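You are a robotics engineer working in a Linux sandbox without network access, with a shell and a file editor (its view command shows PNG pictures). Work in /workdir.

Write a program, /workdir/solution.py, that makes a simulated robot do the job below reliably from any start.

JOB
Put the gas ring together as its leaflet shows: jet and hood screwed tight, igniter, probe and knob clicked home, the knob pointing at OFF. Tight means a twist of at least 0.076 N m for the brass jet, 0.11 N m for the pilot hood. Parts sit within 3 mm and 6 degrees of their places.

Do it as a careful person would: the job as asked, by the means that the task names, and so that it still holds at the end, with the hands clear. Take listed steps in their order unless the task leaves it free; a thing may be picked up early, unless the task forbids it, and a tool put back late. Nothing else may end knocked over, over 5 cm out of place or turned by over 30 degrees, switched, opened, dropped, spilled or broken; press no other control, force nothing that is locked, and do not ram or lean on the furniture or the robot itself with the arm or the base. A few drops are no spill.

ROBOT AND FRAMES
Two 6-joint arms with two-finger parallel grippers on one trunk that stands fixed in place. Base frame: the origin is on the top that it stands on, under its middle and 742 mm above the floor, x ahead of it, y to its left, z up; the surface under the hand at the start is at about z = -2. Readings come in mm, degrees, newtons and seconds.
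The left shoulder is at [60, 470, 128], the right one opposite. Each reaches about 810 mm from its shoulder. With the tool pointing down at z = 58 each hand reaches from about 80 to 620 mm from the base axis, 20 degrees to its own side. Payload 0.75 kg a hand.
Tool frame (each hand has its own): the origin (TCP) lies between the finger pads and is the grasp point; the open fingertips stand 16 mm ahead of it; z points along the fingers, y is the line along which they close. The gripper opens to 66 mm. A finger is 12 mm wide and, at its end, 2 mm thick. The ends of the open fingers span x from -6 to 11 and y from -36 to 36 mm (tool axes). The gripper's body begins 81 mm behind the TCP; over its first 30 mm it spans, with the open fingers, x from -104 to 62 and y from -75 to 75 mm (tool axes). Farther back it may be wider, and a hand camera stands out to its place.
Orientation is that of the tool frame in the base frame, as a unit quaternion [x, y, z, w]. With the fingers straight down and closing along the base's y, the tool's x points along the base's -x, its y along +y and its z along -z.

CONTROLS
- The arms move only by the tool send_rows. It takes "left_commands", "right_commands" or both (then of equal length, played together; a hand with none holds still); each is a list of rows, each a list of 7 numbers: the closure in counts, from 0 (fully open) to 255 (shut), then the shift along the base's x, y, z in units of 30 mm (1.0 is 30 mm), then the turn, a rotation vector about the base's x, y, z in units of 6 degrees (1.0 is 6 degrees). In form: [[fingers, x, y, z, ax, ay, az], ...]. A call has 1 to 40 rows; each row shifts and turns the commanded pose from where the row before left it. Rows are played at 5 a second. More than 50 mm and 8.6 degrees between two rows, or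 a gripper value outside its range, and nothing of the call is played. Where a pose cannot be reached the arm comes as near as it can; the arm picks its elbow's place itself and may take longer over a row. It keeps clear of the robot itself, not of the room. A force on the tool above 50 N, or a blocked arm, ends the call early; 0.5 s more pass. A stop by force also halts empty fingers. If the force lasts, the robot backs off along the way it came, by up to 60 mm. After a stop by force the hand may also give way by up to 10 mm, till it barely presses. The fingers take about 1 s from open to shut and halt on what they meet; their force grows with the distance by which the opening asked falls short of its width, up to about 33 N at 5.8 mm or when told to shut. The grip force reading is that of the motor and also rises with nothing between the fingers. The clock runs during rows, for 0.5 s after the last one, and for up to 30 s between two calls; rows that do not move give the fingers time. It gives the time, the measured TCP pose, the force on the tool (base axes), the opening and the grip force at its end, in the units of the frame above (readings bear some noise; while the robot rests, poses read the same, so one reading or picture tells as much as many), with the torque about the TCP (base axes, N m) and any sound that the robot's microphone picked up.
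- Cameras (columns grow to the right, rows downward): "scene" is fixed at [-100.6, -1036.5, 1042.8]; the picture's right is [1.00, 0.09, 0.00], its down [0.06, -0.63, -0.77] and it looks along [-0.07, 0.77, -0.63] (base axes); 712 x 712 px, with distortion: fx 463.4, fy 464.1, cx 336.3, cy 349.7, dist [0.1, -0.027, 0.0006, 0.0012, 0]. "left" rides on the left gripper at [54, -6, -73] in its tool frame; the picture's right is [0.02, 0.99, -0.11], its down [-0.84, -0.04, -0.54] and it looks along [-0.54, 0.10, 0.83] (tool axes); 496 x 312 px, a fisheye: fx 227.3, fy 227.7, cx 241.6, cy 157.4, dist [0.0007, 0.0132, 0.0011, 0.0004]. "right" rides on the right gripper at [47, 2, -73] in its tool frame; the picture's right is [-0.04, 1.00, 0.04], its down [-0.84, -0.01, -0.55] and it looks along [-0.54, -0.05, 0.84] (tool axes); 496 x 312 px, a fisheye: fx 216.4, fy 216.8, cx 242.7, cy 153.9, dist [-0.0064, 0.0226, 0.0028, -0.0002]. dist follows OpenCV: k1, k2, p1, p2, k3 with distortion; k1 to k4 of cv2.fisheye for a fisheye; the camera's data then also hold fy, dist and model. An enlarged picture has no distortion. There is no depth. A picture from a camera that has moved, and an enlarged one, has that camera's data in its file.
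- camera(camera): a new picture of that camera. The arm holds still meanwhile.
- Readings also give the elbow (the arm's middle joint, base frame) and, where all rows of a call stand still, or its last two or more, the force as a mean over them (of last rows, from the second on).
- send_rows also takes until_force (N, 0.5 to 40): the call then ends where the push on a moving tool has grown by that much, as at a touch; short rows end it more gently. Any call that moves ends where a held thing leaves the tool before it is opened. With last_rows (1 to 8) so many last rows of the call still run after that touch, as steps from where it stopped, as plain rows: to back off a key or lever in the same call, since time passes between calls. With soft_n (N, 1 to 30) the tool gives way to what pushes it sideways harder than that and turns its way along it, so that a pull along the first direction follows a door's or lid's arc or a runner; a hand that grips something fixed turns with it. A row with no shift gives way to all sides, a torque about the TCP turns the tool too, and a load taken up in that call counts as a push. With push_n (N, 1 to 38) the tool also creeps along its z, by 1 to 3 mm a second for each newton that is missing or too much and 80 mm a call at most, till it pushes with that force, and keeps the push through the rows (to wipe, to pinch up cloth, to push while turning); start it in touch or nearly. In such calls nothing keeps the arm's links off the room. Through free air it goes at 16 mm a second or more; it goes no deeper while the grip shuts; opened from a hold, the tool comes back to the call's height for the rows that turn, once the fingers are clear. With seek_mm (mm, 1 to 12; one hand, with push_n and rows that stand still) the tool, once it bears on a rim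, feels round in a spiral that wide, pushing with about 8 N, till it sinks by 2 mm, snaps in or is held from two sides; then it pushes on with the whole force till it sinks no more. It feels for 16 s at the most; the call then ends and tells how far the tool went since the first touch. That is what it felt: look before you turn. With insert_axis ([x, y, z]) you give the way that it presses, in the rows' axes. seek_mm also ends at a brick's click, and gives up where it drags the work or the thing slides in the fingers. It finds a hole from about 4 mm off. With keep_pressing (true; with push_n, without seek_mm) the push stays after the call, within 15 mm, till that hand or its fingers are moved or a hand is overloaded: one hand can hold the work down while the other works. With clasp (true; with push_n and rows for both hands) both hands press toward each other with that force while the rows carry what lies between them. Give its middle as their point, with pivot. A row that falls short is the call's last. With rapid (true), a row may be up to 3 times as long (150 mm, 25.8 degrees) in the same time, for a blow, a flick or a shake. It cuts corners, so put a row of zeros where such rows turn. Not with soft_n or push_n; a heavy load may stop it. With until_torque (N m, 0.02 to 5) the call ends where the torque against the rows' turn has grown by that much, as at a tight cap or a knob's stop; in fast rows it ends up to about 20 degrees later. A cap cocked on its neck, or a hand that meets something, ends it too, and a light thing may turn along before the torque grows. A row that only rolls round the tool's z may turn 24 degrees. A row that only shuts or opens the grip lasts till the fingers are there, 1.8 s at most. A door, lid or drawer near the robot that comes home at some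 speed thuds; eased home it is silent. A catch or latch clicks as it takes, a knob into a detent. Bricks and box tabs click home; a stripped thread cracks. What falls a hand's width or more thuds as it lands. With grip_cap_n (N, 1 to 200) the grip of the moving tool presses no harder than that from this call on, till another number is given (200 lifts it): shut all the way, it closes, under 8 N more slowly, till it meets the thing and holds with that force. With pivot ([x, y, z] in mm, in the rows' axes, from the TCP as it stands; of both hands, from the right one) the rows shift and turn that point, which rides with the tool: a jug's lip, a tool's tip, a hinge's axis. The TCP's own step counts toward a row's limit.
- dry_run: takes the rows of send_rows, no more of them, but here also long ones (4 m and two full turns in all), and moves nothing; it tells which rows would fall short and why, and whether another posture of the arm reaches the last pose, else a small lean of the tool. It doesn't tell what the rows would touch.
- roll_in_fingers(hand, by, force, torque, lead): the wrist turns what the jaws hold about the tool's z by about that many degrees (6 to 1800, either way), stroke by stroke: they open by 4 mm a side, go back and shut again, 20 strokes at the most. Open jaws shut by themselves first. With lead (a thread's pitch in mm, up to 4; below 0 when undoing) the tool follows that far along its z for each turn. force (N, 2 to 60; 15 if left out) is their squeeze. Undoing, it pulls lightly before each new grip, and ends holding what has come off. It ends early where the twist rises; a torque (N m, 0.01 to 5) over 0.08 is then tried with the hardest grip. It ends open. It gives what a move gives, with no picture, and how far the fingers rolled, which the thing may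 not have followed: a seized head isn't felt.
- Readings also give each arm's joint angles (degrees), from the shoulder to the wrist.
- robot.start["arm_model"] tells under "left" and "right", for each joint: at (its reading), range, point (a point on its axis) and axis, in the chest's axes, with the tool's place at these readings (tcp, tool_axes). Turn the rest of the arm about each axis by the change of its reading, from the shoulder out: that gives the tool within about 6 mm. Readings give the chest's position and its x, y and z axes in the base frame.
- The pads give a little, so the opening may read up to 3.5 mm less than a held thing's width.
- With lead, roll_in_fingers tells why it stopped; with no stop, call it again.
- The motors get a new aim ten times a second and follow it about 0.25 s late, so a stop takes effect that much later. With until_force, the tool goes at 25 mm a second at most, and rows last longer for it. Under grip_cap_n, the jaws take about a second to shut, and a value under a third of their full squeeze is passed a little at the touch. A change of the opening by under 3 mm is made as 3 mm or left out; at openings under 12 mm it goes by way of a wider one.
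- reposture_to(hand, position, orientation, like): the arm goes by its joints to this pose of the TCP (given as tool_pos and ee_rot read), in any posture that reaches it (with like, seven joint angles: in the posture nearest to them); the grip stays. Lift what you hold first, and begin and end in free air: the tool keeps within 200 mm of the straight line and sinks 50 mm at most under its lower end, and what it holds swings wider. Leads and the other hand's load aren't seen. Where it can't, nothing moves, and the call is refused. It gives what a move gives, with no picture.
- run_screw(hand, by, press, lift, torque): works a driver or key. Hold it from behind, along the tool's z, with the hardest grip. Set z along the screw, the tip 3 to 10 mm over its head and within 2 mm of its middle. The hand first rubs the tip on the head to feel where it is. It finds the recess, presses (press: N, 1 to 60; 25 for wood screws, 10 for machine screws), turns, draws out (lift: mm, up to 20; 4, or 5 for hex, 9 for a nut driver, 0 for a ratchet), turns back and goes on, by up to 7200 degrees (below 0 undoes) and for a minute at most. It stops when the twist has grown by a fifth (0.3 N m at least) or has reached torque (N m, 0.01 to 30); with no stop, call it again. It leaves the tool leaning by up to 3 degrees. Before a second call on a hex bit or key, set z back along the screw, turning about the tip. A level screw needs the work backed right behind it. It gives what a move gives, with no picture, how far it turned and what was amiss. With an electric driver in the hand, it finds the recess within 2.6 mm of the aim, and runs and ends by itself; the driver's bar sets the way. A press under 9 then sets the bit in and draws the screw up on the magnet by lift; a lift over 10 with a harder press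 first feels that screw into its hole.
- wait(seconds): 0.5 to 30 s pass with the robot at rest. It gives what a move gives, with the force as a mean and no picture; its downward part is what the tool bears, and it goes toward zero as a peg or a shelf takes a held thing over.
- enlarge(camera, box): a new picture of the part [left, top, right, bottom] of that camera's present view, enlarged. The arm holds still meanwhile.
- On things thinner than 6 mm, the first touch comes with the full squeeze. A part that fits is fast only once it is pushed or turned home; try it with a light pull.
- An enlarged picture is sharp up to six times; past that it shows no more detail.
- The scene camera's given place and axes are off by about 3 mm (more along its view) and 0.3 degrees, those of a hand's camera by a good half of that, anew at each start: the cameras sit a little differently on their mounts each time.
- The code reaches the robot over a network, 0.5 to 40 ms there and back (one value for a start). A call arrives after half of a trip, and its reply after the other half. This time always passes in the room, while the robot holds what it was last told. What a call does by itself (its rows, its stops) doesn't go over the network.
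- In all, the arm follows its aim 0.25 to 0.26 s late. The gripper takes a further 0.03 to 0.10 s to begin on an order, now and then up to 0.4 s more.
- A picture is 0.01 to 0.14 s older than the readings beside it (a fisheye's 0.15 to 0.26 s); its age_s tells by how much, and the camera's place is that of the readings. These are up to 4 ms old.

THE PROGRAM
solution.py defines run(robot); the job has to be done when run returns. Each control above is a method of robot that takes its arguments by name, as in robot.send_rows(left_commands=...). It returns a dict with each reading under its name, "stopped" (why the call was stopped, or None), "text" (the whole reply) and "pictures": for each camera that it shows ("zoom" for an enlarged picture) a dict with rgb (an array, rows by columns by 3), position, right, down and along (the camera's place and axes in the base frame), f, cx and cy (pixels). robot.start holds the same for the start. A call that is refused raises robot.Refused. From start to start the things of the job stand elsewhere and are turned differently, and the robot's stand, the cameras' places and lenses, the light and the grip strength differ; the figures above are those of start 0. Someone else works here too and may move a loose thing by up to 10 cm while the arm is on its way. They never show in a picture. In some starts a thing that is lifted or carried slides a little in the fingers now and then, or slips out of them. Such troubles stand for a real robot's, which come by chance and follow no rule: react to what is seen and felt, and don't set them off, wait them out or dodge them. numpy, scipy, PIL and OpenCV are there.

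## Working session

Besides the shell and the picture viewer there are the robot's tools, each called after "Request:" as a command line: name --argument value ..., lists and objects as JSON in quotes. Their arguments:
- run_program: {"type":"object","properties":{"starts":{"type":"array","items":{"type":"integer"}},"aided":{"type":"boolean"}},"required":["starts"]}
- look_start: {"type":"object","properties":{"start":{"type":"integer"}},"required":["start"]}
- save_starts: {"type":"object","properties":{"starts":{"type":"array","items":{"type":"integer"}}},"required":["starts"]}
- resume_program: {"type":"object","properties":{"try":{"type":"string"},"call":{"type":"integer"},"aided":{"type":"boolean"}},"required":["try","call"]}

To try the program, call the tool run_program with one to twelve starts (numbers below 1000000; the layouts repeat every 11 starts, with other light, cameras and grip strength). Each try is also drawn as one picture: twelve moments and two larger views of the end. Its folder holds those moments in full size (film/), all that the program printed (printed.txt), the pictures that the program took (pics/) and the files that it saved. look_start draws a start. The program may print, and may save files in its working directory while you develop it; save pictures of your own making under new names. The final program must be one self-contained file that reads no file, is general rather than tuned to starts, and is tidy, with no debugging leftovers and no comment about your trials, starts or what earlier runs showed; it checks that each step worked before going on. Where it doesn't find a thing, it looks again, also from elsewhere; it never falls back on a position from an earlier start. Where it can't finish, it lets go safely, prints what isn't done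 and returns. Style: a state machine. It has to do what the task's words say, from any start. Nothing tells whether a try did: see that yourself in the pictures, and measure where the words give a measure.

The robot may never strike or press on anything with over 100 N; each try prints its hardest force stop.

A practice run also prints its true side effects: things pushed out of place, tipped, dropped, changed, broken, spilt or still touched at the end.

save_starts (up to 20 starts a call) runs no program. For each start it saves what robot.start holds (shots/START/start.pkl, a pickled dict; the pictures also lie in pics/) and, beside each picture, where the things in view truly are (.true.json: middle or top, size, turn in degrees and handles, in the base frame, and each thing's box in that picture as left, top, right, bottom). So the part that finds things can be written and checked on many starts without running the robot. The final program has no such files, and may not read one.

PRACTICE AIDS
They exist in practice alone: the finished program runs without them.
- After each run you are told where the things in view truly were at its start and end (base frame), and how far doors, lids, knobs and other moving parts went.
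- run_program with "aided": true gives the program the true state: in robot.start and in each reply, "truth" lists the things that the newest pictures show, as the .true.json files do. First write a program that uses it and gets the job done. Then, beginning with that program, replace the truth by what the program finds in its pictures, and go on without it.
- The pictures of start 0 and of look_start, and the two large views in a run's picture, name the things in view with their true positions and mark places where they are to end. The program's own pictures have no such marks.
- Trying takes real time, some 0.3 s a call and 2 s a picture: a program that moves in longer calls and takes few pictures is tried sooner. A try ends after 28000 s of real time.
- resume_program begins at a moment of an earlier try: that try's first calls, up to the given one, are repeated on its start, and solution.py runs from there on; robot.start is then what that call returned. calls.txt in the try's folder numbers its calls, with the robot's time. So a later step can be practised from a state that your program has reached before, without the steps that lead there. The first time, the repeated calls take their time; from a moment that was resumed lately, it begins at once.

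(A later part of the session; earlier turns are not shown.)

```bash
cd /workdir; cat src/c_vision.py
```

```text
# ------------------------------------------------------------------ vision

# score: the share of a shape's visible edges that the picture bears out; samples: how many points those edges have.
Fit = namedtuple("Fit", "pose score samples information")
SCORE = attrgetter("score")


def spread(pose, shifts, degrees, frame=None):
    """Covariance, in a thing's own axes, of its errors along and about the axes of a frame (upright by default)."""
    T = inv(pose) @ (shift(*pose[:3, 3]) if frame is None else frame)
    A = np.kron(np.eye(2), T[:3, :3])
    A[:3, 3:] = np.cross(T[:3, 3], T[:3, :3].T).T
    A *= np.r_[shifts, np.multiply(degrees, DEG)]
    return A @ A.T


def consensus(pose, fits):
    """The mean score and pose of fits near a pose; what they hardly show stays in doubt."""
    weights = [12] + [fit.samples for fit in fits]
    change = np.average([np.zeros(6)] + [log(inv(pose) @ fit.pose) for fit in fits], 0, weights)
    return np.average([0.44] + [fit.score for fit in fits], 0, weights), pose @ exp(change)


def direction(normals):
    """Which of the twelve edge maps belongs to each normal in a picture."""
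    return np.round(np.arctan2(normals[..., 1], normals[..., 0]) * 12 / np.pi).astype(int) % 12


def camera_pose(data):
    T = shift(*data["position"])
    T[:3, :3] = Rotation.from_matrix(np.c_[data["right"], data["down"], data["along"]]).as_matrix()
    return T


class Picture:
    """An enlarged (pinhole) picture of a hand camera."""

    def __init__(self, data, arm):
        self.arm, self.camera_read = arm, camera_pose(data)
        self.f, self.centre = data["f"], np.array([data["cx"], data["cy"]])
        self.rgb = data["rgb"]
        self.fingers = finger_shape(arm.width)
        self.update()

    def blank(self, shape, pose):
        """Treat a held thing like the fingers, as hiding what lies behind it."""
        self.fingers = Shape(*self.fingers.hulls).join(shape, inv(self.tool) @ pose)

    def smooth(self):
        return cv2.GaussianBlur(self.rgb.astype(np.float32) + 25, (0, 0), 0.8)

    def update(self):
        """Take the camera's pose from the arm's present calibration."""
        arm = self.arm
        self.tool = arm.tool_at(solve(arm.shoulder, self.camera_read @ inv(arm.given_mount)))
        self.camera = self.tool @ arm.mount
        self.view = inv(self.camera)

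    def project(self, points):
        X = apply(self.view, points)
        return self.f * X[..., :2] / np.maximum(X[..., 2:], 1e-3) + self.centre

    def shows(self, points, screens=()):
        """Which points lie in the picture and are hidden neither by the fingers nor by a (shape, pose) screen."""
        pixels = self.project(points)
        shown = (pixels > 3).all(1) & (pixels < np.array(self.rgb.shape[1::-1]) - 4).all(1)
        for shape, pose in [(self.fingers, self.tool), *screens]:
            back = inv(pose)
            shown[shown] = ~shape.hides((back @ self.camera)[:3, 3], apply(back, points[shown]), 0.4)
        return shown

    def samples(self, shape, pose, screens=()):
        """The visible edge points of a shape, their pixels and their normals in the picture."""
        eye = (inv(pose) @ self.camera)[:3, 3]
        points, directions, seen = shape.outline(eye)
        pixels = self.project(apply(pose, points))
        tangents = self.project(apply(pose, points + 0.01 * directions)) - pixels
        length = norm(tangents, axis=1)
        seen &= length * norm(points - eye, axis=1) > 0.002 * self.f
        seen[seen] = ~shape.hides(eye, points[seen], -0.08)
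        seen[seen] = self.shows(apply(pose, points[seen]), screens)
        return points[seen], pixels[seen], tangents[seen, ::-1] * (-1, 1) / length[seen, None]

    def edges_near(self, pixels, normals, reach):
        """Offsets and strengths of the picture's edges along each normal."""
        steps = np.arange(-reach - 2, reach + 3)
        smooth, colour = self.smooth(), 0
        for aside in range(-2, 3):
            at = (pixels + aside * normals[:, ::-1] * (1, -1))[:, None] + steps[:, None] * normals[:, None]
            colour += cv2.remap(smooth, at.astype(np.float32), None, cv2.INTER_LINEAR, borderMode=cv2.BORDER_REPLICATE)
        contrast = norm(np.log(colour[:, 3:-1] / colour[:, 1:-3]), axis=2)
        slope = norm(colour[:, 2:] - colour[:, :-2], axis=2)
        a, b, c = slope[:, :-2], slope[:, 1:-1], slope[:, 2:]
        peak = (b > a) & (b >= c) & (contrast > 0.05)
        offsets = steps[2:-2] + np.where(peak, 0.5 * (a - c) / np.minimum(a - 2 * b + c, -1e-9), 0)
        return offsets, peak * contrast ** 2 / (contrast ** 2 + 0.15 ** 2)

    def fit(self, shape, prior, covariance, start=None, screens=(), reach=12):
        """Draw a shape's edges onto the picture's, by soft matches that are narrowed step by step."""
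        pose, pull = prior if start is None else start, inv(covariance)
        stages = ((reach, reach / np.array([2, 2, 3, 3, 4])), (6, (2.5, 2, 1.5, 1.5, 1.2)), (3, (1, 0.9, 0.8, 0.8)))
        for span, sigmas in stages:
            points, pixels, normals = self.samples(shape, pose, screens)
            if len(points) < 8:
                return Fit(prior, 0.0, 0, pull)
            offsets, strength = self.edges_near(pixels, normals, span)
            for sigma in sigmas:
                gaps = offsets - ((self.project(apply(pose, points)) - pixels) * normals).sum(1, keepdims=True)
                match = strength * np.exp(-0.5 * (gaps / sigma) ** 2)
                total = match.sum(1) + 1e-9
                weight = total / (total + 0.15)
                T = self.view @ pose
                X = apply(T, points)
                slope = (np.c_[normals, -(normals * X[:, :2]).sum(1) / X[:, 2]] * self.f / X[:, 2:]) @ T[:3, :3]
                J = np.c_[slope, np.cross(points, slope)] / sigma
                information = J.T @ (J * weight[:, None]) + pull
                push = J.T @ (weight * (match * gaps).sum(1) / total / sigma) - pull @ log(inv(prior) @ pose)
                pose = pose @ exp(np.linalg.solve(information, push))
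        return Fit(pose, weight.sum() / (len(weight) + 4), len(weight), information)

    CELL = 3

    @cached_property
    def edge_maps(self):
        """Coarse maps of edge strength, from 0 to 255, for twelve directions."""
        gx, gy = (cv2.Sobel(np.log(self.smooth()), cv2.CV_32F, i, 1 - i) / 4 for i in (1, 0))
        a, b, power = (gx * gx - gy * gy).sum(2), 2 * (gx * gy).sum(2), (gx * gx + gy * gy).sum(2) + 1e-9
        maps = []
        for k in np.arange(12, dtype=np.float32) * np.pi / 6:
            edge = np.maximum((a * np.cos(k) + b * np.sin(k)) / power, 0) ** 3 * power / (power + 0.12 ** 2)
            edge = cv2.dilate(edge, np.ones((self.CELL, self.CELL)))[::self.CELL, ::self.CELL]
            maps.append(cv2.GaussianBlur(edge, (0, 0), 0.7))
        return np.round(255 * np.array(maps)).astype(np.uint8)

    @cached_property
    def tints(self):
        """Coarse maps of log(red / green), log(blue / green) and log(green)."""
        levels = np.log(cv2.GaussianBlur(self.rgb.astype(np.float32) + 10, (0, 0), 1.3))[::self.CELL, ::self.CELL]
        return np.dstack([levels[..., ::2] - levels[..., 1:2], levels[..., 1]])

    def cells(self, points):
        """Rows and columns of points in the coarse maps."""
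        pixels = np.clip(np.round(self.project(points) / self.CELL), 0, np.array(self.tints.shape[1::-1]) - 1).astype(int)
        return pixels[..., 1], pixels[..., 0]

    def beside(self, hulls):
        """A coarse map of where neither one of these solids nor the picture's border is."""
        mask = np.zeros(self.tints.shape[:2], np.uint8)
        mask[1:-1, 1:-1] = 1
        for hull in hulls:
            corners = np.clip(self.project(hull) / self.CELL, -9000, 9000)
            if apply(self.view, hull)[:, 2].min() > 0:
                cv2.fillConvexPoly(mask, cv2.convexHull(corners.astype(np.int32)), 0)
        return mask > 0

    @cached_property
    def clear(self):
        return self.beside([apply(self.tool, hull[:12]) for hull in self.fingers.hulls])

    def coloured(self, colour, cells=...):
        tints = self.tints[cells] - self.arm.table_tint
        return ((tints > colour[0]) & (tints < colour[1])).all(-1) & self.clear[cells]

    def share(self, colour, points):
        """How many of the points (..., n, 3) have that colour."""
        return self.coloured(colour, self.cells(points)).mean(-1)

    def halo(self, points, margin=4.0):
        """Points just outside the outline that these points have in the picture."""
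        ray = points.mean(0) - self.camera[:3, 3]
        ways = np.cross(ray, circle(1, 0, 14) @ self.camera[:3, :3].T)
        ways /= norm(ways, axis=1, keepdims=True)
        return points[(points @ ways.T).argmax(0)] + margin * ways

    def vote(self, shape, pose, shifts, screens=()):
        """The best of these shifts of a shape by its outline: (score, pose)."""
        points, _, normals = self.samples(shape, shift(*shifts.mean(0)) @ pose, screens)
        some = slice(None, None, len(points) // 150 + 1)
        directions = direction(normals[some])
        at = self.cells(apply(pose, points[some]) + shifts[:, None])
        votes = (self.edge_maps[directions, *at] * self.clear[at]).sum(1) / 255 / (len(directions) + 10)
        return votes.max(), shift(*shifts[votes.argmax()]) @ pose

    def search(self, shape, poses, reach_mm, screens=()):
        """Slide a shape's outlines over the picture; gives (score, pose) for each pose, the best first."""
        r = min(int(reach_mm * self.f / norm((poses[0] - self.camera)[:3, 3]) / self.CELL) + 1, 90)
        maps = np.pad(self.edge_maps / np.float32(255), ((0, 0), (r, r + 1), (r, r + 1)))
        found = []
        for pose in poses:
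            _, pixels, normals = self.samples(shape, pose, screens)
            votes = np.zeros((2 * r + 1, 2 * r + 1), np.float32)
            for (x, y), k in zip(np.round(pixels / self.CELL).astype(int), direction(normals)):
                votes += maps[k, y:y + 2 * r + 1, x:x + 2 * r + 1]
            step = (np.array(np.unravel_index(votes.argmax(), votes.shape))[::-1] - r) * self.CELL
            depth = apply(self.view @ pose, [shape.middle])[0, 2]
            found.append((votes.max() / (len(pixels) + 10), shift(*self.camera[:3, :2] @ step * depth / self.f) @ pose))
        return sorted(found, key=lambda item: -item[0])

    def match(self, kind, guesses, reach_mm, shifts, degrees, frame=None, screens=()):
        """The best fit of a part near some guesses, of which the first is the likeliest."""
        poses = [guess @ spin for guess in guesses for spin in kind.spins]
        first = self.search(kind.marked, poses[:len(kind.spins)], reach_mm, screens)[:2]
        others = self.search(kind.marked, poses[len(kind.spins):], reach_mm, screens)[:3 + len(guesses) // 5] if len(guesses) > 1 else []
        fits = []
        for k, (_, start) in enumerate(first + others):
            prior = min(poses, key=lambda pose: norm((pose - start)[:, :3]) + abs((self.view @ (pose - start))[2, 3]))
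            fit = self.fit(kind.marked, prior, spread(prior, shifts, degrees, frame), start, screens, 9)
            fits.append((fit.score + 0.03 * (k < len(first)), fit))
        best = max(fits, key=lambda item: item[0])[1]
        if kind.round:
            spin = inv(best.pose) @ guesses[0]
            best = best._replace(pose=best.pose @ turn(2, np.arctan2(spin[1, 0] - spin[0, 1], spin[0, 0] + spin[1, 1])))
        return best

    def likeness(self, points, other, moved, play):
        """How well the edges at some points agree with those that another picture has within play of the moved points."""
        steps = np.arange(-play, play + 0.1, 0.5)
        a = np.sqrt(self.edge_maps[:, *self.cells(points[None])] / 255)
        b = np.sqrt(other.edge_maps[:, *other.cells(moved + box(steps, steps, (0,))[:, None])] / 255)
        a, b = a - a.mean(0), b - b.mean(0)
        return ((a * b).sum((0, 2)) / (norm(a) * norm(b, axis=(0, 2)) + 1e-9)).max()

    def detail(self, points):
        """Pixels per mm on some points; 0 where the picture does not show them."""
        X = apply(self.view, points).mean(0)
        return (self.clear[self.cells(points)].mean() > 0.7) * self.f / np.sqrt(norm(X) * abs(X[2]))


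def table_tint(pictures):
    """The table is the greenest large thing in view."""
    tints = np.vstack([picture.tints[picture.clear] for picture in pictures])
    rough = np.median(tints[tints[:, 0] < np.percentile(tints[:, 0], 20)], axis=0)
    return np.median(tints[abs(tints - rough)[:, :2].max(1) < 0.06], axis=0)


def best_pictures(pictures, points, count):
    """The pictures that show some points best, each from another place."""
    rays = [picture.camera[:3, 3] - points.mean(0) for picture in pictures]
    merits = [picture.detail(points) * np.sqrt(abs(ray[2]) / norm(ray)) for picture, ray in zip(pictures, rays)]
    chosen = []
    for i in np.argsort(merits)[::-1]:
        if merits[i] > max(0.5, 0.45 * max(merits)) and all(norm(rays[i] - rays[k]) > 20 for k in chosen):
            chosen.append(i)
    return [pictures[i] for i in chosen[:count]]


def locate(picture, shape, guess, reach_mm):
    """Fit a large shape whose pose is known only roughly."""
    poses = [guess @ rz(a) @ shift(z=z) for a in range(-9, 10, 3) for z in (-14, 0, 14)]
    starts = [pose for _, pose in picture.search(shape, poses, reach_mm)[:3]]
    for _ in range(2):
        best = max((picture.fit(shape, T, spread(T, [20] * 3, [8] * 3)) for T in starts), key=SCORE)
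        starts = [best.pose]
    return best


def find_body(shape, pictures):
    """The best fit of the body, a bright cream box on the green table, in pictures of uncalibrated cameras."""
    deck = box(np.linspace(-86, 152, 8), (-86, -48, 48, 86), (DECK,))
    around = np.vstack([box((-120, 185), (-85, -30, 30, 85), (15,)), box((-85, -25, 32, 90, 150), (-120, 120), (15,))])
    headings, guesses = rz(range(0, 180, 10)), []
    for picture in pictures:
        grid = box(range(40, 620, 15), picture.tool[1, 3] + np.arange(-450, 451, 15), (0,))
        merits = np.array([sum(picture.share(colour, apply(T, points) + grid[:, None])
                               for colour, points in ((CREAM, deck), (BRIGHT, deck), (TABLE, around))) for T in headings])
        for _ in range(2):
            i, k = np.unravel_index(merits.argmax(), merits.shape)
            guesses.append((merits.max(), picture, shift(*grid[k]) @ headings[i]))
            merits[:, norm(grid - grid[k], axis=1) < 70] = 0
    best = Fit(WORLD, 0.0, 0, None)
    for _, picture, pose in sorted(guesses, key=lambda guess: -guess[0])[:12]:
        middle = pose @ shift(32.6)
        fit = max((locate(picture, shape, T, 50) for T in middle @ rz([-10, 10, 170, 190]) @ shift(-32.6)), key=SCORE)
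        fit = max((locate(picture, shape, T, 8) for T in fit.pose @ rz([0, 90, 180, 270])), key=SCORE)
        near = norm((fit.pose - picture.camera)[:3, 3]) < 520 and fit.pose[2, 2] > 0.97
        print("   guess", np.array([_, fit.score, near]), fit.pose[:3, 3])  #DBG
        best = max(best, fit, key=SCORE) if near else best
        if best.score > 0.68:
            break
    return best


PATCH = box(range(-24, 24, 2), range(-24, 24, 2), (0,))


def candidates(kind, pictures, patches, attitudes, grounds, tinted):
    """Places on some patches with the colour and outline of a part: (votes, pose, picture), the best first.

    tinted is the share of the part that may be off its colour, as metal is where it mirrors the table.
    """
    hits = []
    for patch in patches:
        for picture in best_pictures(pictures, patch + PATCH[::35] + kind.shape.middle * UP, 3):
            if not picture.share(kind.colour, apply(shift(*patch) @ attitudes[0], kind.core) + PATCH[::5, None]).any():
                continue
            for pose in shift(*patch) @ attitudes:
                shifts = PATCH[picture.share(kind.colour, apply(pose, kind.core) + PATCH[:, None]) + tinted > 0.85]
                halos = picture.halo(apply(pose, kind.shape.corners)) + shifts[:, None]
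                shifts = shifts[sum(picture.share(colour, halos) for colour in grounds) > 0.25]
                if len(shifts):
                    hits.append((*picture.vote(kind.shape, pose, shifts), picture))
    return sorted(hits, key=lambda hit: -hit[0])


def confirm(kind, pose, pictures, grounds, tinted, screens):
    """Try a part's pose on those pictures in which nothing hides it; gives their scores and a better pose."""
    scores = []
    for picture in pictures:
        if picture.shows(apply(pose, kind.core), screens).mean() < 0.6:
            continue
        start = picture.search(kind.shape, [pose], 5, screens)[0][1]
        fit = picture.fit(kind.shape, pose, spread(pose, (5, 5, 0.5), (0.5, 0.5, 5)), start, screens, 6)
        pose = fit.pose if fit.score > 0.4 else pose
        halo = picture.halo(apply(fit.pose, kind.shape.corners))
        scores.append(fit.score * min(1, tinted + picture.share(kind.colour, apply(fit.pose, kind.core)))
                      * min(1, 0.55 + 0.6 * sum(picture.share(colour, halo) for colour in grounds)))
    return scores, pose


def detect(kind, pictures, patches, attitudes, grounds, tinted, screens, tries):
    """Look for a kind of part that lies on surfaces of some colours; gives (score, pose) for each place."""
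    found, tried = [], []
    for _, pose, picture in candidates(kind, pictures, patches, attitudes, grounds, tinted):
        fresh = sum(norm(pose[:3, 3] - other) < 14 for other in tried) < 2
        if len(found) < tries and fresh and picture.shows(apply(pose, kind.core), screens).mean() > 0.6:
            tried.append(pose[:3, 3])
            views = [picture, *best_pictures(pictures, apply(pose, kind.shape.corners), 3)[::-1]]
            scores, pose = confirm(kind, pose, views, grounds, tinted, screens)
            found.append((sum(scores) / max(len(scores), 2.2), pose))
    return found


def hunt(kind, pictures, places, known):
    """Find a large dark part that lies in any way at one of many places: (score, pose).

    Swarms of poses are narrowed down to the one that best fills a patch of the part's colour
    beside the known solids, with its edges along those of the pictures.
    """
    colours, lines = [], []
    for picture in pictures:
        wooden = (picture.tints - picture.arm.table_tint) @ (1, -1, 0) > 0.37
        dark = ndimage.binary_dilation(picture.coloured(kind.colour) & ~wooden)
        shown = picture.clear & picture.beside([])
        colours.append(ndimage.gaussian_filter(np.where(dark, picture.beside(known), np.float32(-1)), 1.5) * shown)
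        lines.append(ndimage.gaussian_filter(ndimage.maximum_filter(picture.edge_maps, (1, 3, 3)), (0, 1.5, 1.5)) * shown)

    def filled(points):
        votes = np.array([chart[picture.cells(points)] for chart, picture in zip(colours, pictures)])
        return np.where(points[..., 2] > places[:, 2].min() - 8, votes.sum(0) / (abs(votes).sum(0) + 1), -1)

    def outlined(points, further):
        votes = []
        for chart, picture in zip(lines, pictures):
            tangents = picture.project(further) - picture.project(points)
            votes.append(chart[direction(tangents[..., ::-1] * (-1, 1)), *picture.cells(points)].mean(-1) / 255)
        return np.sort(votes, axis=0)[-3:].mean(0)

    rng, edges = np.random.default_rng(0), kind.shape.edges[::3]
    inside = np.vstack([rng.dirichlet([0.1] * len(hull), 24) @ hull for hull in kind.shape.hulls])
    outside = (inside[::4, None] + box((-14, 14), (-12, 12), (-14, 14))).reshape(-1, 3)
    likely, found = places[np.argsort(filled(places))[-len(places) // 100:]], []
    for _ in range(30):
        centres, turns = rng.normal(rng.choice(likely, 1000), 6), Rotation.random(1000, rng)
        for step in 14 * 0.85 ** np.arange(20):
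            poses = np.tile(WORLD, (len(centres), 1, 1))
            poses[:, :3, :3], poses[:, :3, 3] = turns.as_matrix(), centres - turns.apply(inside.mean(0))
            scores = (filled(apply(poses, inside)).mean(1) - np.maximum(filled(apply(poses, outside)), 0).mean(1)
                      + 1.5 * outlined(apply(poses, edges[:, :3]), apply(poses, edges[:, :3] + edges[:, 3:])))
            best = np.argsort(scores)[-10:].repeat(15)
            centres = rng.normal(centres[best], step / 2)
            turns = Rotation.from_rotvec(rng.normal(0, step / 30, centres.shape)) * turns[best]
        found.append((scores.max(), poses[scores.argmax()]))
    return max(found, key=lambda item: item[0])


def settle(kind, guess, pictures, screens):
    """Find from near pictures how a part lies at about the place of a guess, level or leaning: (score, pose)."""
    place = np.r_[apply(guess, [kind.shape.middle])[0, :2], apply(guess, kind.shape.corners)[:, 2].min()]
    rests = kind.rests + [guess] * all(rest[2, :3] @ guess[2, :3] < 0.95 for rest in kind.rests)
    leans = [exp([0, 0, 0, *axis]) for ring in range(1 + int(kind.shape.radius / 25))
             for axis in circle(15 * DEG * ring, 0, max(6 * ring, 1))]
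    options = []
    for rest, first in itertools.product(rests, range(len(pictures))):
        poses = (np.array(leans)[:, None] @ kind.attitudes(rest)).reshape(-1, 4, 4)
        poses[:, :3, 3] += place - apply(poses, kind.shape.corners).min(1) * UP
        for _, pose in pictures[first].search(kind.shape, poses, 16, screens)[:2]:
            record = []
            for k in range(2 * len(pictures)):
                fit = pictures[(first + k) % len(pictures)].match(kind, [pose], 9 - k, [6 - k] * 3, [8 - k] * 3, screens=screens)
                jump = norm(apply(fit.pose - pose, kind.core), axis=1).mean()  # small where the pictures agree
                record.append((fit.score / (1 + (jump / 6) ** 3), fit.samples))
                pose = fit.pose if fit.score > 0.3 else pose
            scores, samples = np.transpose(record[len(pictures):])
            options.append(((scores - 0.35) @ samples, scores @ samples / (samples.sum() + 10), pose))
    return max(options, key=lambda option: option[0])[1:]
```

```bash
cd /workdir; cat src/e_plan.py src/g_route.py
```

```text
# ---------------------------------------------------------------- planning

STAND_OFF = 42.0  # of the hand before it goes in for a grasp
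REACH = 590.0  # from the shoulder to the wrist, while travelling
BOARD = 7.3  # the height of the rack's board
LEAFLET_SLOPE = 1.75  # it leans back on a stand at the table's far side


def disc(radius):
    return cv2.getStructuringElement(cv2.MORPH_ELLIPSE, (2 * radius + 1,) * 2)


class Terrain:
    """A height map of the table, with copies that are grown sideways by rising margins."""

    CELL, CORNER, SIZE = 2.0, np.array([-200, -1200]), np.array([520, 1200])
    MARGINS = (0, 1, 2, 4, 8)  # cells

    def __init__(self, chart, hulls, ground=-np.inf):
        heights = np.maximum(chart, self.paint(hulls), dtype=np.float32)
        heights[abs(heights - ground) < 3] = ground  # the surface that a part lies on is as high as the part says
        self.maps = np.array([cv2.dilate(heights, disc(radius)).ravel() for radius in self.MARGINS])

    @classmethod
    def cells(cls, points):
        return np.clip(np.round((points[..., :2] - cls.CORNER) / cls.CELL), 0, cls.SIZE - 1).astype(np.int32)

    @classmethod
    def places(cls):
        return np.dstack([*(np.indices(cls.SIZE) * cls.CELL + cls.CORNER[:, None, None]), np.zeros(cls.SIZE)])

    @classmethod
    def paint(cls, hulls):
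        heights = np.full(cls.SIZE, -99, np.float32)
        for hull in sorted(hulls, key=lambda corners: corners[:, 2].max()):
            cv2.fillConvexPoly(heights, cv2.convexHull(cls.cells(hull)[:, ::-1].copy()), hull[:, 2].max())
        return heights

    @classmethod
    def uncharted(cls):
        """What is allowed for before the table has been looked at."""
        return np.clip(LEAFLET_SLOPE * (cls.places()[..., 0] - 490), 100, 260).astype(np.float32)

    @classmethod
    def carve(cls, pictures, table, known, holders):
        """Chart the things that have no model: wherever a picture shows bare table, the line of sight is free."""
        places = cls.places()
        heights = np.full(cls.SIZE, 110, np.float32)
        for z in (0, 12, 25, 40, 60, 85):
            unsure = heights > z
            free = np.hstack([sum(picture.share(TABLE, points) for picture in pictures)
                              for points in np.array_split(places[unsure, None] + (table + z) * UP, 40)])
            heights[unsure] = np.where(free > (z > 0), z, heights[unsure])
        heights = cv2.medianBlur(heights, 5)
        x, bare = places[..., 0], heights == 0
        near, far = np.where(bare, x, 999).min(0), np.where(bare, x, 0).max(0)
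        wall = np.percentile(far[bare.any(0)], 85)
        far = ndimage.minimum_filter1d(ndimage.median_filter(np.where(far > 440, far, wall), 61), 25)
        heights[(x < near) | (cv2.dilate(cls.paint(known), disc(5)) > table)] = 0
        heights = np.minimum(heights, 4 * cls.CELL * cv2.distanceTransform((heights > 0).astype(np.uint8), cv2.DIST_L2, 5))
        heights = cv2.morphologyEx(heights, cv2.MORPH_OPEN, disc(5))
        if holders:
            heights[(cv2.dilate(cls.paint([np.vstack(holders)]), disc(20)) > table) & ~bare] = BOARD
        beyond = np.where(far < wall - 90, np.minimum(LEAFLET_SLOPE * (x - far), 260), 900)
        return np.where(x > wall + 30, 900, np.where(x > far, beyond, heights)).astype(np.float32)

    def crowding(self, points, headroom=0.0):
        """A cost for each cloud of points: 0 with ample room, infinite in collision.

        The margins below the points are headroom times those beside them.
        """
        index = self.cells(points) @ (self.SIZE[1], 1)
        touched = sum((points[..., 2] - heights[index]).min(-1) < headroom * margin * self.CELL
                      for heights, margin in zip(self.maps, self.MARGINS))
        return np.array([0, 0.4, 1.5, 3, 6, np.inf])[touched]


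def hold_costs(arm, tools, opening, lift, terrain):
    """What it costs to take or leave a part at each of these tool poses."""
    lean = angle_deg(tools[..., :3, 2], -UP)
    glance = angle_deg((tools @ arm.mount)[..., :3, 2], -UP)
    cost = arm.strain(tools) + arm.strain(tools @ shift(z=-STAND_OFF)) / 2 + arm.strain(shift(z=lift) @ tools) / 2
    cost += np.where(lean > 56, np.inf, lean / 25 + (lean / 35) ** 2) + np.maximum(glance - 40, 0) / 15
    for points, headroom, most in ((hand_skin(opening), 0, np.inf), (palm_sweep(STAND_OFF), 1.5, 15)):
        able = np.isfinite(cost)
        batches = np.array_split(tools[able], able.sum() // 40 + 1)
        cost[able] += np.minimum(np.hstack([terrain.crowding(apply(batch, points), headroom) for batch in batches]), most)
    return cost


def raised(arm, T, height, reach):
    """Joint angles for the tool pose lifted to that height, and drawn in till the wrist is within reach."""
    if height <= T[2, 3] and reach == REACH:
        return arm.joints(T)
    T = shift(z=height - T[2, 3]) @ T
    wrist = T[:3, 3] - HAND * T[:3, 2] - arm.shoulder
    excess = max(0, 1 - np.sqrt(max(reach ** 2 - wrist[2] ** 2, 200 ** 2)) / norm(wrist[:2]))
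    return np.clip(arm.joints(shift(*-excess * wrist[:2]) @ T), LOWER_LIMITS - 5 * DEG, UPPER_LIMITS + 2 * DEG)


def between(a, b, n):
    """Joint angles from a to b in about n steps, the first and the last half as long."""
    return a + np.r_[(np.arange(n) + 0.5) / n, 1][:, None] * (b - a)


def find_path(arm, goal, terrain, load):
    """Joint angles that take the hand, and the points load (tool frame), up and over to above a pose."""
    skin = np.vstack([hand_skin(20)[::2], hand_skin(66)[::2], load])
    low = max(arm.tool[2, 3], goal[2, 3])
    options = []
    for reach, height in itertools.product((REACH, 420), np.arange(low, max(low, 290) + 1, 15)):
        vias = [raised(arm, T, height, r) for T, r in ((arm.tool, REACH), (arm.tool, reach), (goal, reach), (goal, REACH))]
        path, cost = list(arm.line(arm.tool, arm.tool_at(vias[0]), 25)), 0
        for a, b in zip(vias, vias[1:]):
            if (a != b).any():
                n = int(max(norm((arm.tool_at(b) - arm.tool_at(a))[:3, 3]) / 38, abs(b - a).max() / (8 * DEG))) + 1
                path += list(between(a, b, n))
                cost = max(cost, terrain.crowding(apply(arm.tool_at(between(a, b, 3 * n)), skin) - 11 * UP).max())
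        options.append((cost, -height, path))
        if cost < 1:
            break
    return min(options, key=lambda option: option[:2])[2]


def viewpoints(arm, point, distances, terrain, over_deg=12):
    """Tool poses, clear of everything, from which the camera sees a point that far over its fingers."""
    cameras = np.array([shift(*point) @ rz(heading) @ ry(180 - slant) @ rz(roll) @ shift(z=-distance) @ rx(-over_deg)
                        for heading in range(0, 360, 45) for slant in (12, 30, 46)
                        for roll in range(0, 360, 45) for distance in distances])
    tools = cameras @ inv(arm.mount)
    tools = tools[(arm.strain(tools) < 0.6) & (angle_deg(tools[:, :3, 2], -UP) < 48)]
    return tools[terrain.crowding(apply(tools, hand_skin(66)[::3]) - 25 * UP) == 0]


def varied(arm, tools, count):
    """Some of these tool poses whose joint angles differ widely, in the order of the wrist's roll."""
    q = arm.joints(tools) * (2, 2, 2, 1.5, 1.5, 0.8)
    gap = norm(q - arm.q * (2, 2, 2, 1.5, 1.5, 0.8), axis=1)
    chosen = []
    for _ in range(min(count, len(tools))):
        chosen.append(gap.argmax())
        gap = np.minimum(gap, norm(q - q[chosen[-1]], axis=1))
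    return tools[sorted(chosen, key=lambda i: -q[i, 5] * np.copysign(1, arm.q[5]))]


def resight(picture, shape, body, scale):
    """Fit the nominal body where it looks as the true one should by the present calibration."""
    picture.update()
    expected = picture.view @ body
    expected[:3, 3] /= scale
    return locate(picture, shape, picture.camera @ expected, 8)


def calibrate(arms, sightings, body):
    """Find the arms' joint offsets and camera mounts from sightings (picture, fit) of the nominal body.

    Gives the body's pose and scale, and the root mean square of the weighted residuals.
    """
    least = max(0.5, 0.85 * np.median([fit.score for _, fit in sightings] or [0]))
    sightings = [(picture, picture.view @ fit.pose, fit.information) for picture, fit in sightings if fit.score > least]
    if any(sum(picture.arm is arm for picture, _, _ in sightings) < 3 for arm in arms):
        raise Trouble("too few pictures show the body")
    noise = np.diag(np.r_[[0.25] * 3, [0.06 * DEG] * 3] ** 2)
    weights = [inv(np.linalg.cholesky(inv(information) + noise)) for _, _, information in sightings]
    sigma = np.r_[[2.5 * DEG] * 6, [2.0] * 3, [0.25 * DEG] * 3, [1.5] * 3, [0.5 * DEG] * 3]
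    for arm in arms:
        arm.given_mount = exp(np.mean(arm.mounts_read, axis=0))
    heading = np.arctan2(body[1, 0], body[0, 0])

    def adopt(x):
        for arm, errors in zip(arms, x[5:].reshape(-1, 18) * sigma):
            arm.offsets, arm.mount = errors[:6], arm.given_mount @ exp(errors[6:12])
            arm.stand = shift(*arm.shoulder) @ exp(errors[12:]) @ shift(*-arm.shoulder)
        return shift(*(body[:2, 3] + 40 * x[:2]), 10 * x[2]) @ turn(2, heading + 0.2 * x[3]), 1 + 0.06 * x[4]

    def residuals(x):
        pose, scale = adopt(x)
        out = []
        for (picture, seen, _), weight in zip(sightings, weights):
            picture.update()
            expected = picture.view @ pose
            expected[:3, 3] /= scale
            out.append(weight @ log(inv(seen) @ expected))
        return np.r_[np.ravel(out), x]

    best = least_squares(residuals, np.zeros(5 + 18 * len(arms)), loss="soft_l1", f_scale=2.0).x
    return *adopt(best), np.sqrt(np.mean(residuals(best) ** 2))
# ------------------------------------------------------------------ routes

TWISTS = {"jet": 0.076, "hood": 0.11}  # N m
CLICKS = ("igniter", "probe", "knob")
RELAY = 5.0  # the cost of putting a part down for a new grasp

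# One pick and place: the arm, its grasp (index and pose on the part), where the
# part goes, the step whose seat that is (None on the table), and whether it stays there.
Move = namedtuple("Move", "cost side style intent target seat final")
# A place to leave a part: its pose, the seat if it is one, the cost, and how the part moves once it is let go.
Stop = namedtuple("Stop", "pose seat fee fall", defaults=[WORLD])
TIP_OVER = shift(z=6.6) @ ry(-57)  # a support that is stood on the table falls onto the tip of its arm


def square(kind, grasps):
    """Whether grasps are near enough to the part's axis for fastening it."""
    limit = 3.5 if kind.name in TWISTS else 22 if kind.name in CLICKS else 180
    return angle_deg(grasps[..., :3, 2], -UP) <= limit


class Router:
    """Finds how a part can get to a seat, by way of stops where one grasp does not do."""

    def __init__(self, scene, arms, part):
        self.scene, self.arms, self.part, self.kind = scene, arms, part, part.kind
        self.terrain = scene.terrain(part)

    def holds(self, pose, wound=False):
        """For each arm and grasp: the cost of holding the part at a pose, and the best of its symmetric turns.

        With wound, that is one which leaves the wrist a long clockwise stroke.
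        """
        kind = self.kind
        tools = pose @ kind.turns[:, None] @ kind.grasps
        costs = np.array([hold_costs(arm, tools, kind.opening, kind.hover, self.terrain) for arm in self.arms])
        rolls = np.array([arm.joints(tools)[..., 5] for arm in self.arms])
        return costs.min(1) + kind.costs / 2, (costs + wound * rolls).argmin(1)

    def free_spots(self):
        """Places on the table with room: two that both arms reach well, and one near the part."""
        heights = self.terrain.maps[0].reshape(Terrain.SIZE)
        bare = heights < self.scene.table + 3
        spots = box(range(120, 520, 10), self.scene.centre[1] + np.arange(-400, 401, 10), [max(self.scene.table, heights.min())])
        room = cv2.distanceTransform(bare.astype(np.uint8), cv2.DIST_L2, 5)[tuple(Terrain.cells(spots).T)] * Terrain.CELL
        room -= max(self.kind.opening / 2, norm(self.kind.shape.corners[:, :2], axis=1).max())
        reaches = np.array([norm(spots[:, :2] - arm.shoulder[:2], axis=1) for arm in self.arms])
        shared = np.maximum(reaches.max(0) - 530, 0) / 3
        near = norm(spots - self.part.middle, axis=1) / 20 + abs(reaches.min(0) - 380) / 10
        found = []
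        for burden in (shared, shared, near):
            k = np.where(room > 10, np.minimum(room, 40) - burden, -np.inf).argmax()
            found += [spots[k]] * bool(room[k] > 10)
            room[norm(spots - spots[k], axis=1) < 60] = 0
        return found

    def stops(self, step):
        """Where the part can be left for a new grasp."""
        scene, kind = self.scene, self.kind
        seats = [i for i in scene.todo if STEPS[i].name == kind.name and (i == step or kind.name == "support")]
        stops = [Stop(scene.seat_of(i), i, RELAY) for i in seats]
        ways = [Stop(ry(-6), None, RELAY + 10, TIP_OVER)] if kind.name == "support" else [Stop(WORLD, None, RELAY + 1)]
        if self.part.pose[2, 2] < 0.7:
            ways += [Stop(rest, None, RELAY + 3) for rest in kind.rests if abs(rest[2, 2]) < 0.5]
            ways.append(Stop(shift(z=-self.part.bottom) @ self.part.pose, None, RELAY + 25))  # as it is, though it may fall over
        for spot, way in itertools.product(self.free_spots(), ways):
            headings = rz(range(0, 360, 90)) if kind.name == "knob" and way.pose is WORLD else kind.attitudes(way.pose, 45)
            stops += [way._replace(pose=shift(*spot) @ heading) for heading in headings]
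        return stops

    def hardest_seat(self):
        """Of like seats, the one to fill first, so that the others can serve as stops."""
        take = self.holds(self.part.pose)[0]
        seats = {i: self.scene.seat_of(i) for i in self.scene.todo if STEPS[i].name == self.kind.name}
        return max(seats, key=lambda i: ((take + self.holds(seats[i])[0]).min(), norm(seats[i][:3, 3] - self.part.middle)))

    def next_move(self, step, held=None, set_down=False):
        """The first move of the cheapest route.  held is the move whose grasp is already taken, if any."""
        kind, seat = self.kind, self.scene.seat_of(step)
        take, turns = self.holds(self.part.pose, self.part.seat == step and kind.name in TWISTS)
        take = take + self.part.penalties[:len(take)]
        if held:
            take[:] = np.inf
            take[held.side, held.style] = 0
        finish = np.where(square(kind, kind.grasps), self.holds(seat)[0], np.inf)
        options = [] if set_down else [(take + finish, seat, step, True)]
        if set_down or (take + finish).min() > RELAY + 2:
            stops = self.stops(step)
            leave = np.array([self.holds(stop.pose)[0] for stop in stops])
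            retake = np.array([costs if stop.fall is WORLD else self.holds(stop.pose @ stop.fall)[0] for stop, costs in zip(stops, leave)])
            fees = np.array([stop.fee for stop in stops])
            ends = finish
            for _ in range(3):
                onward = leave + (fees + np.minimum((retake + ends).min((1, 2)), 99 if set_down else np.inf))[:, None, None]
                ends = np.minimum(finish, onward.min(0))
            options += [(take + costs, stop.pose, stop.seat, False) for costs, stop in zip(onward, stops)
                        if stop.seat is None or not set_down]
        best = min(options, key=lambda option: option[0].min(), default=None)
        if best is None or np.isinf(best[0].min()):
            return None
        side, style = np.unravel_index(best[0].argmin(), take.shape)
        intent = held.intent if held else kind.turns[turns[side, style]] @ kind.grasps[style]
        return Move(best[0].min(), side, style, intent, *best[1:])
```

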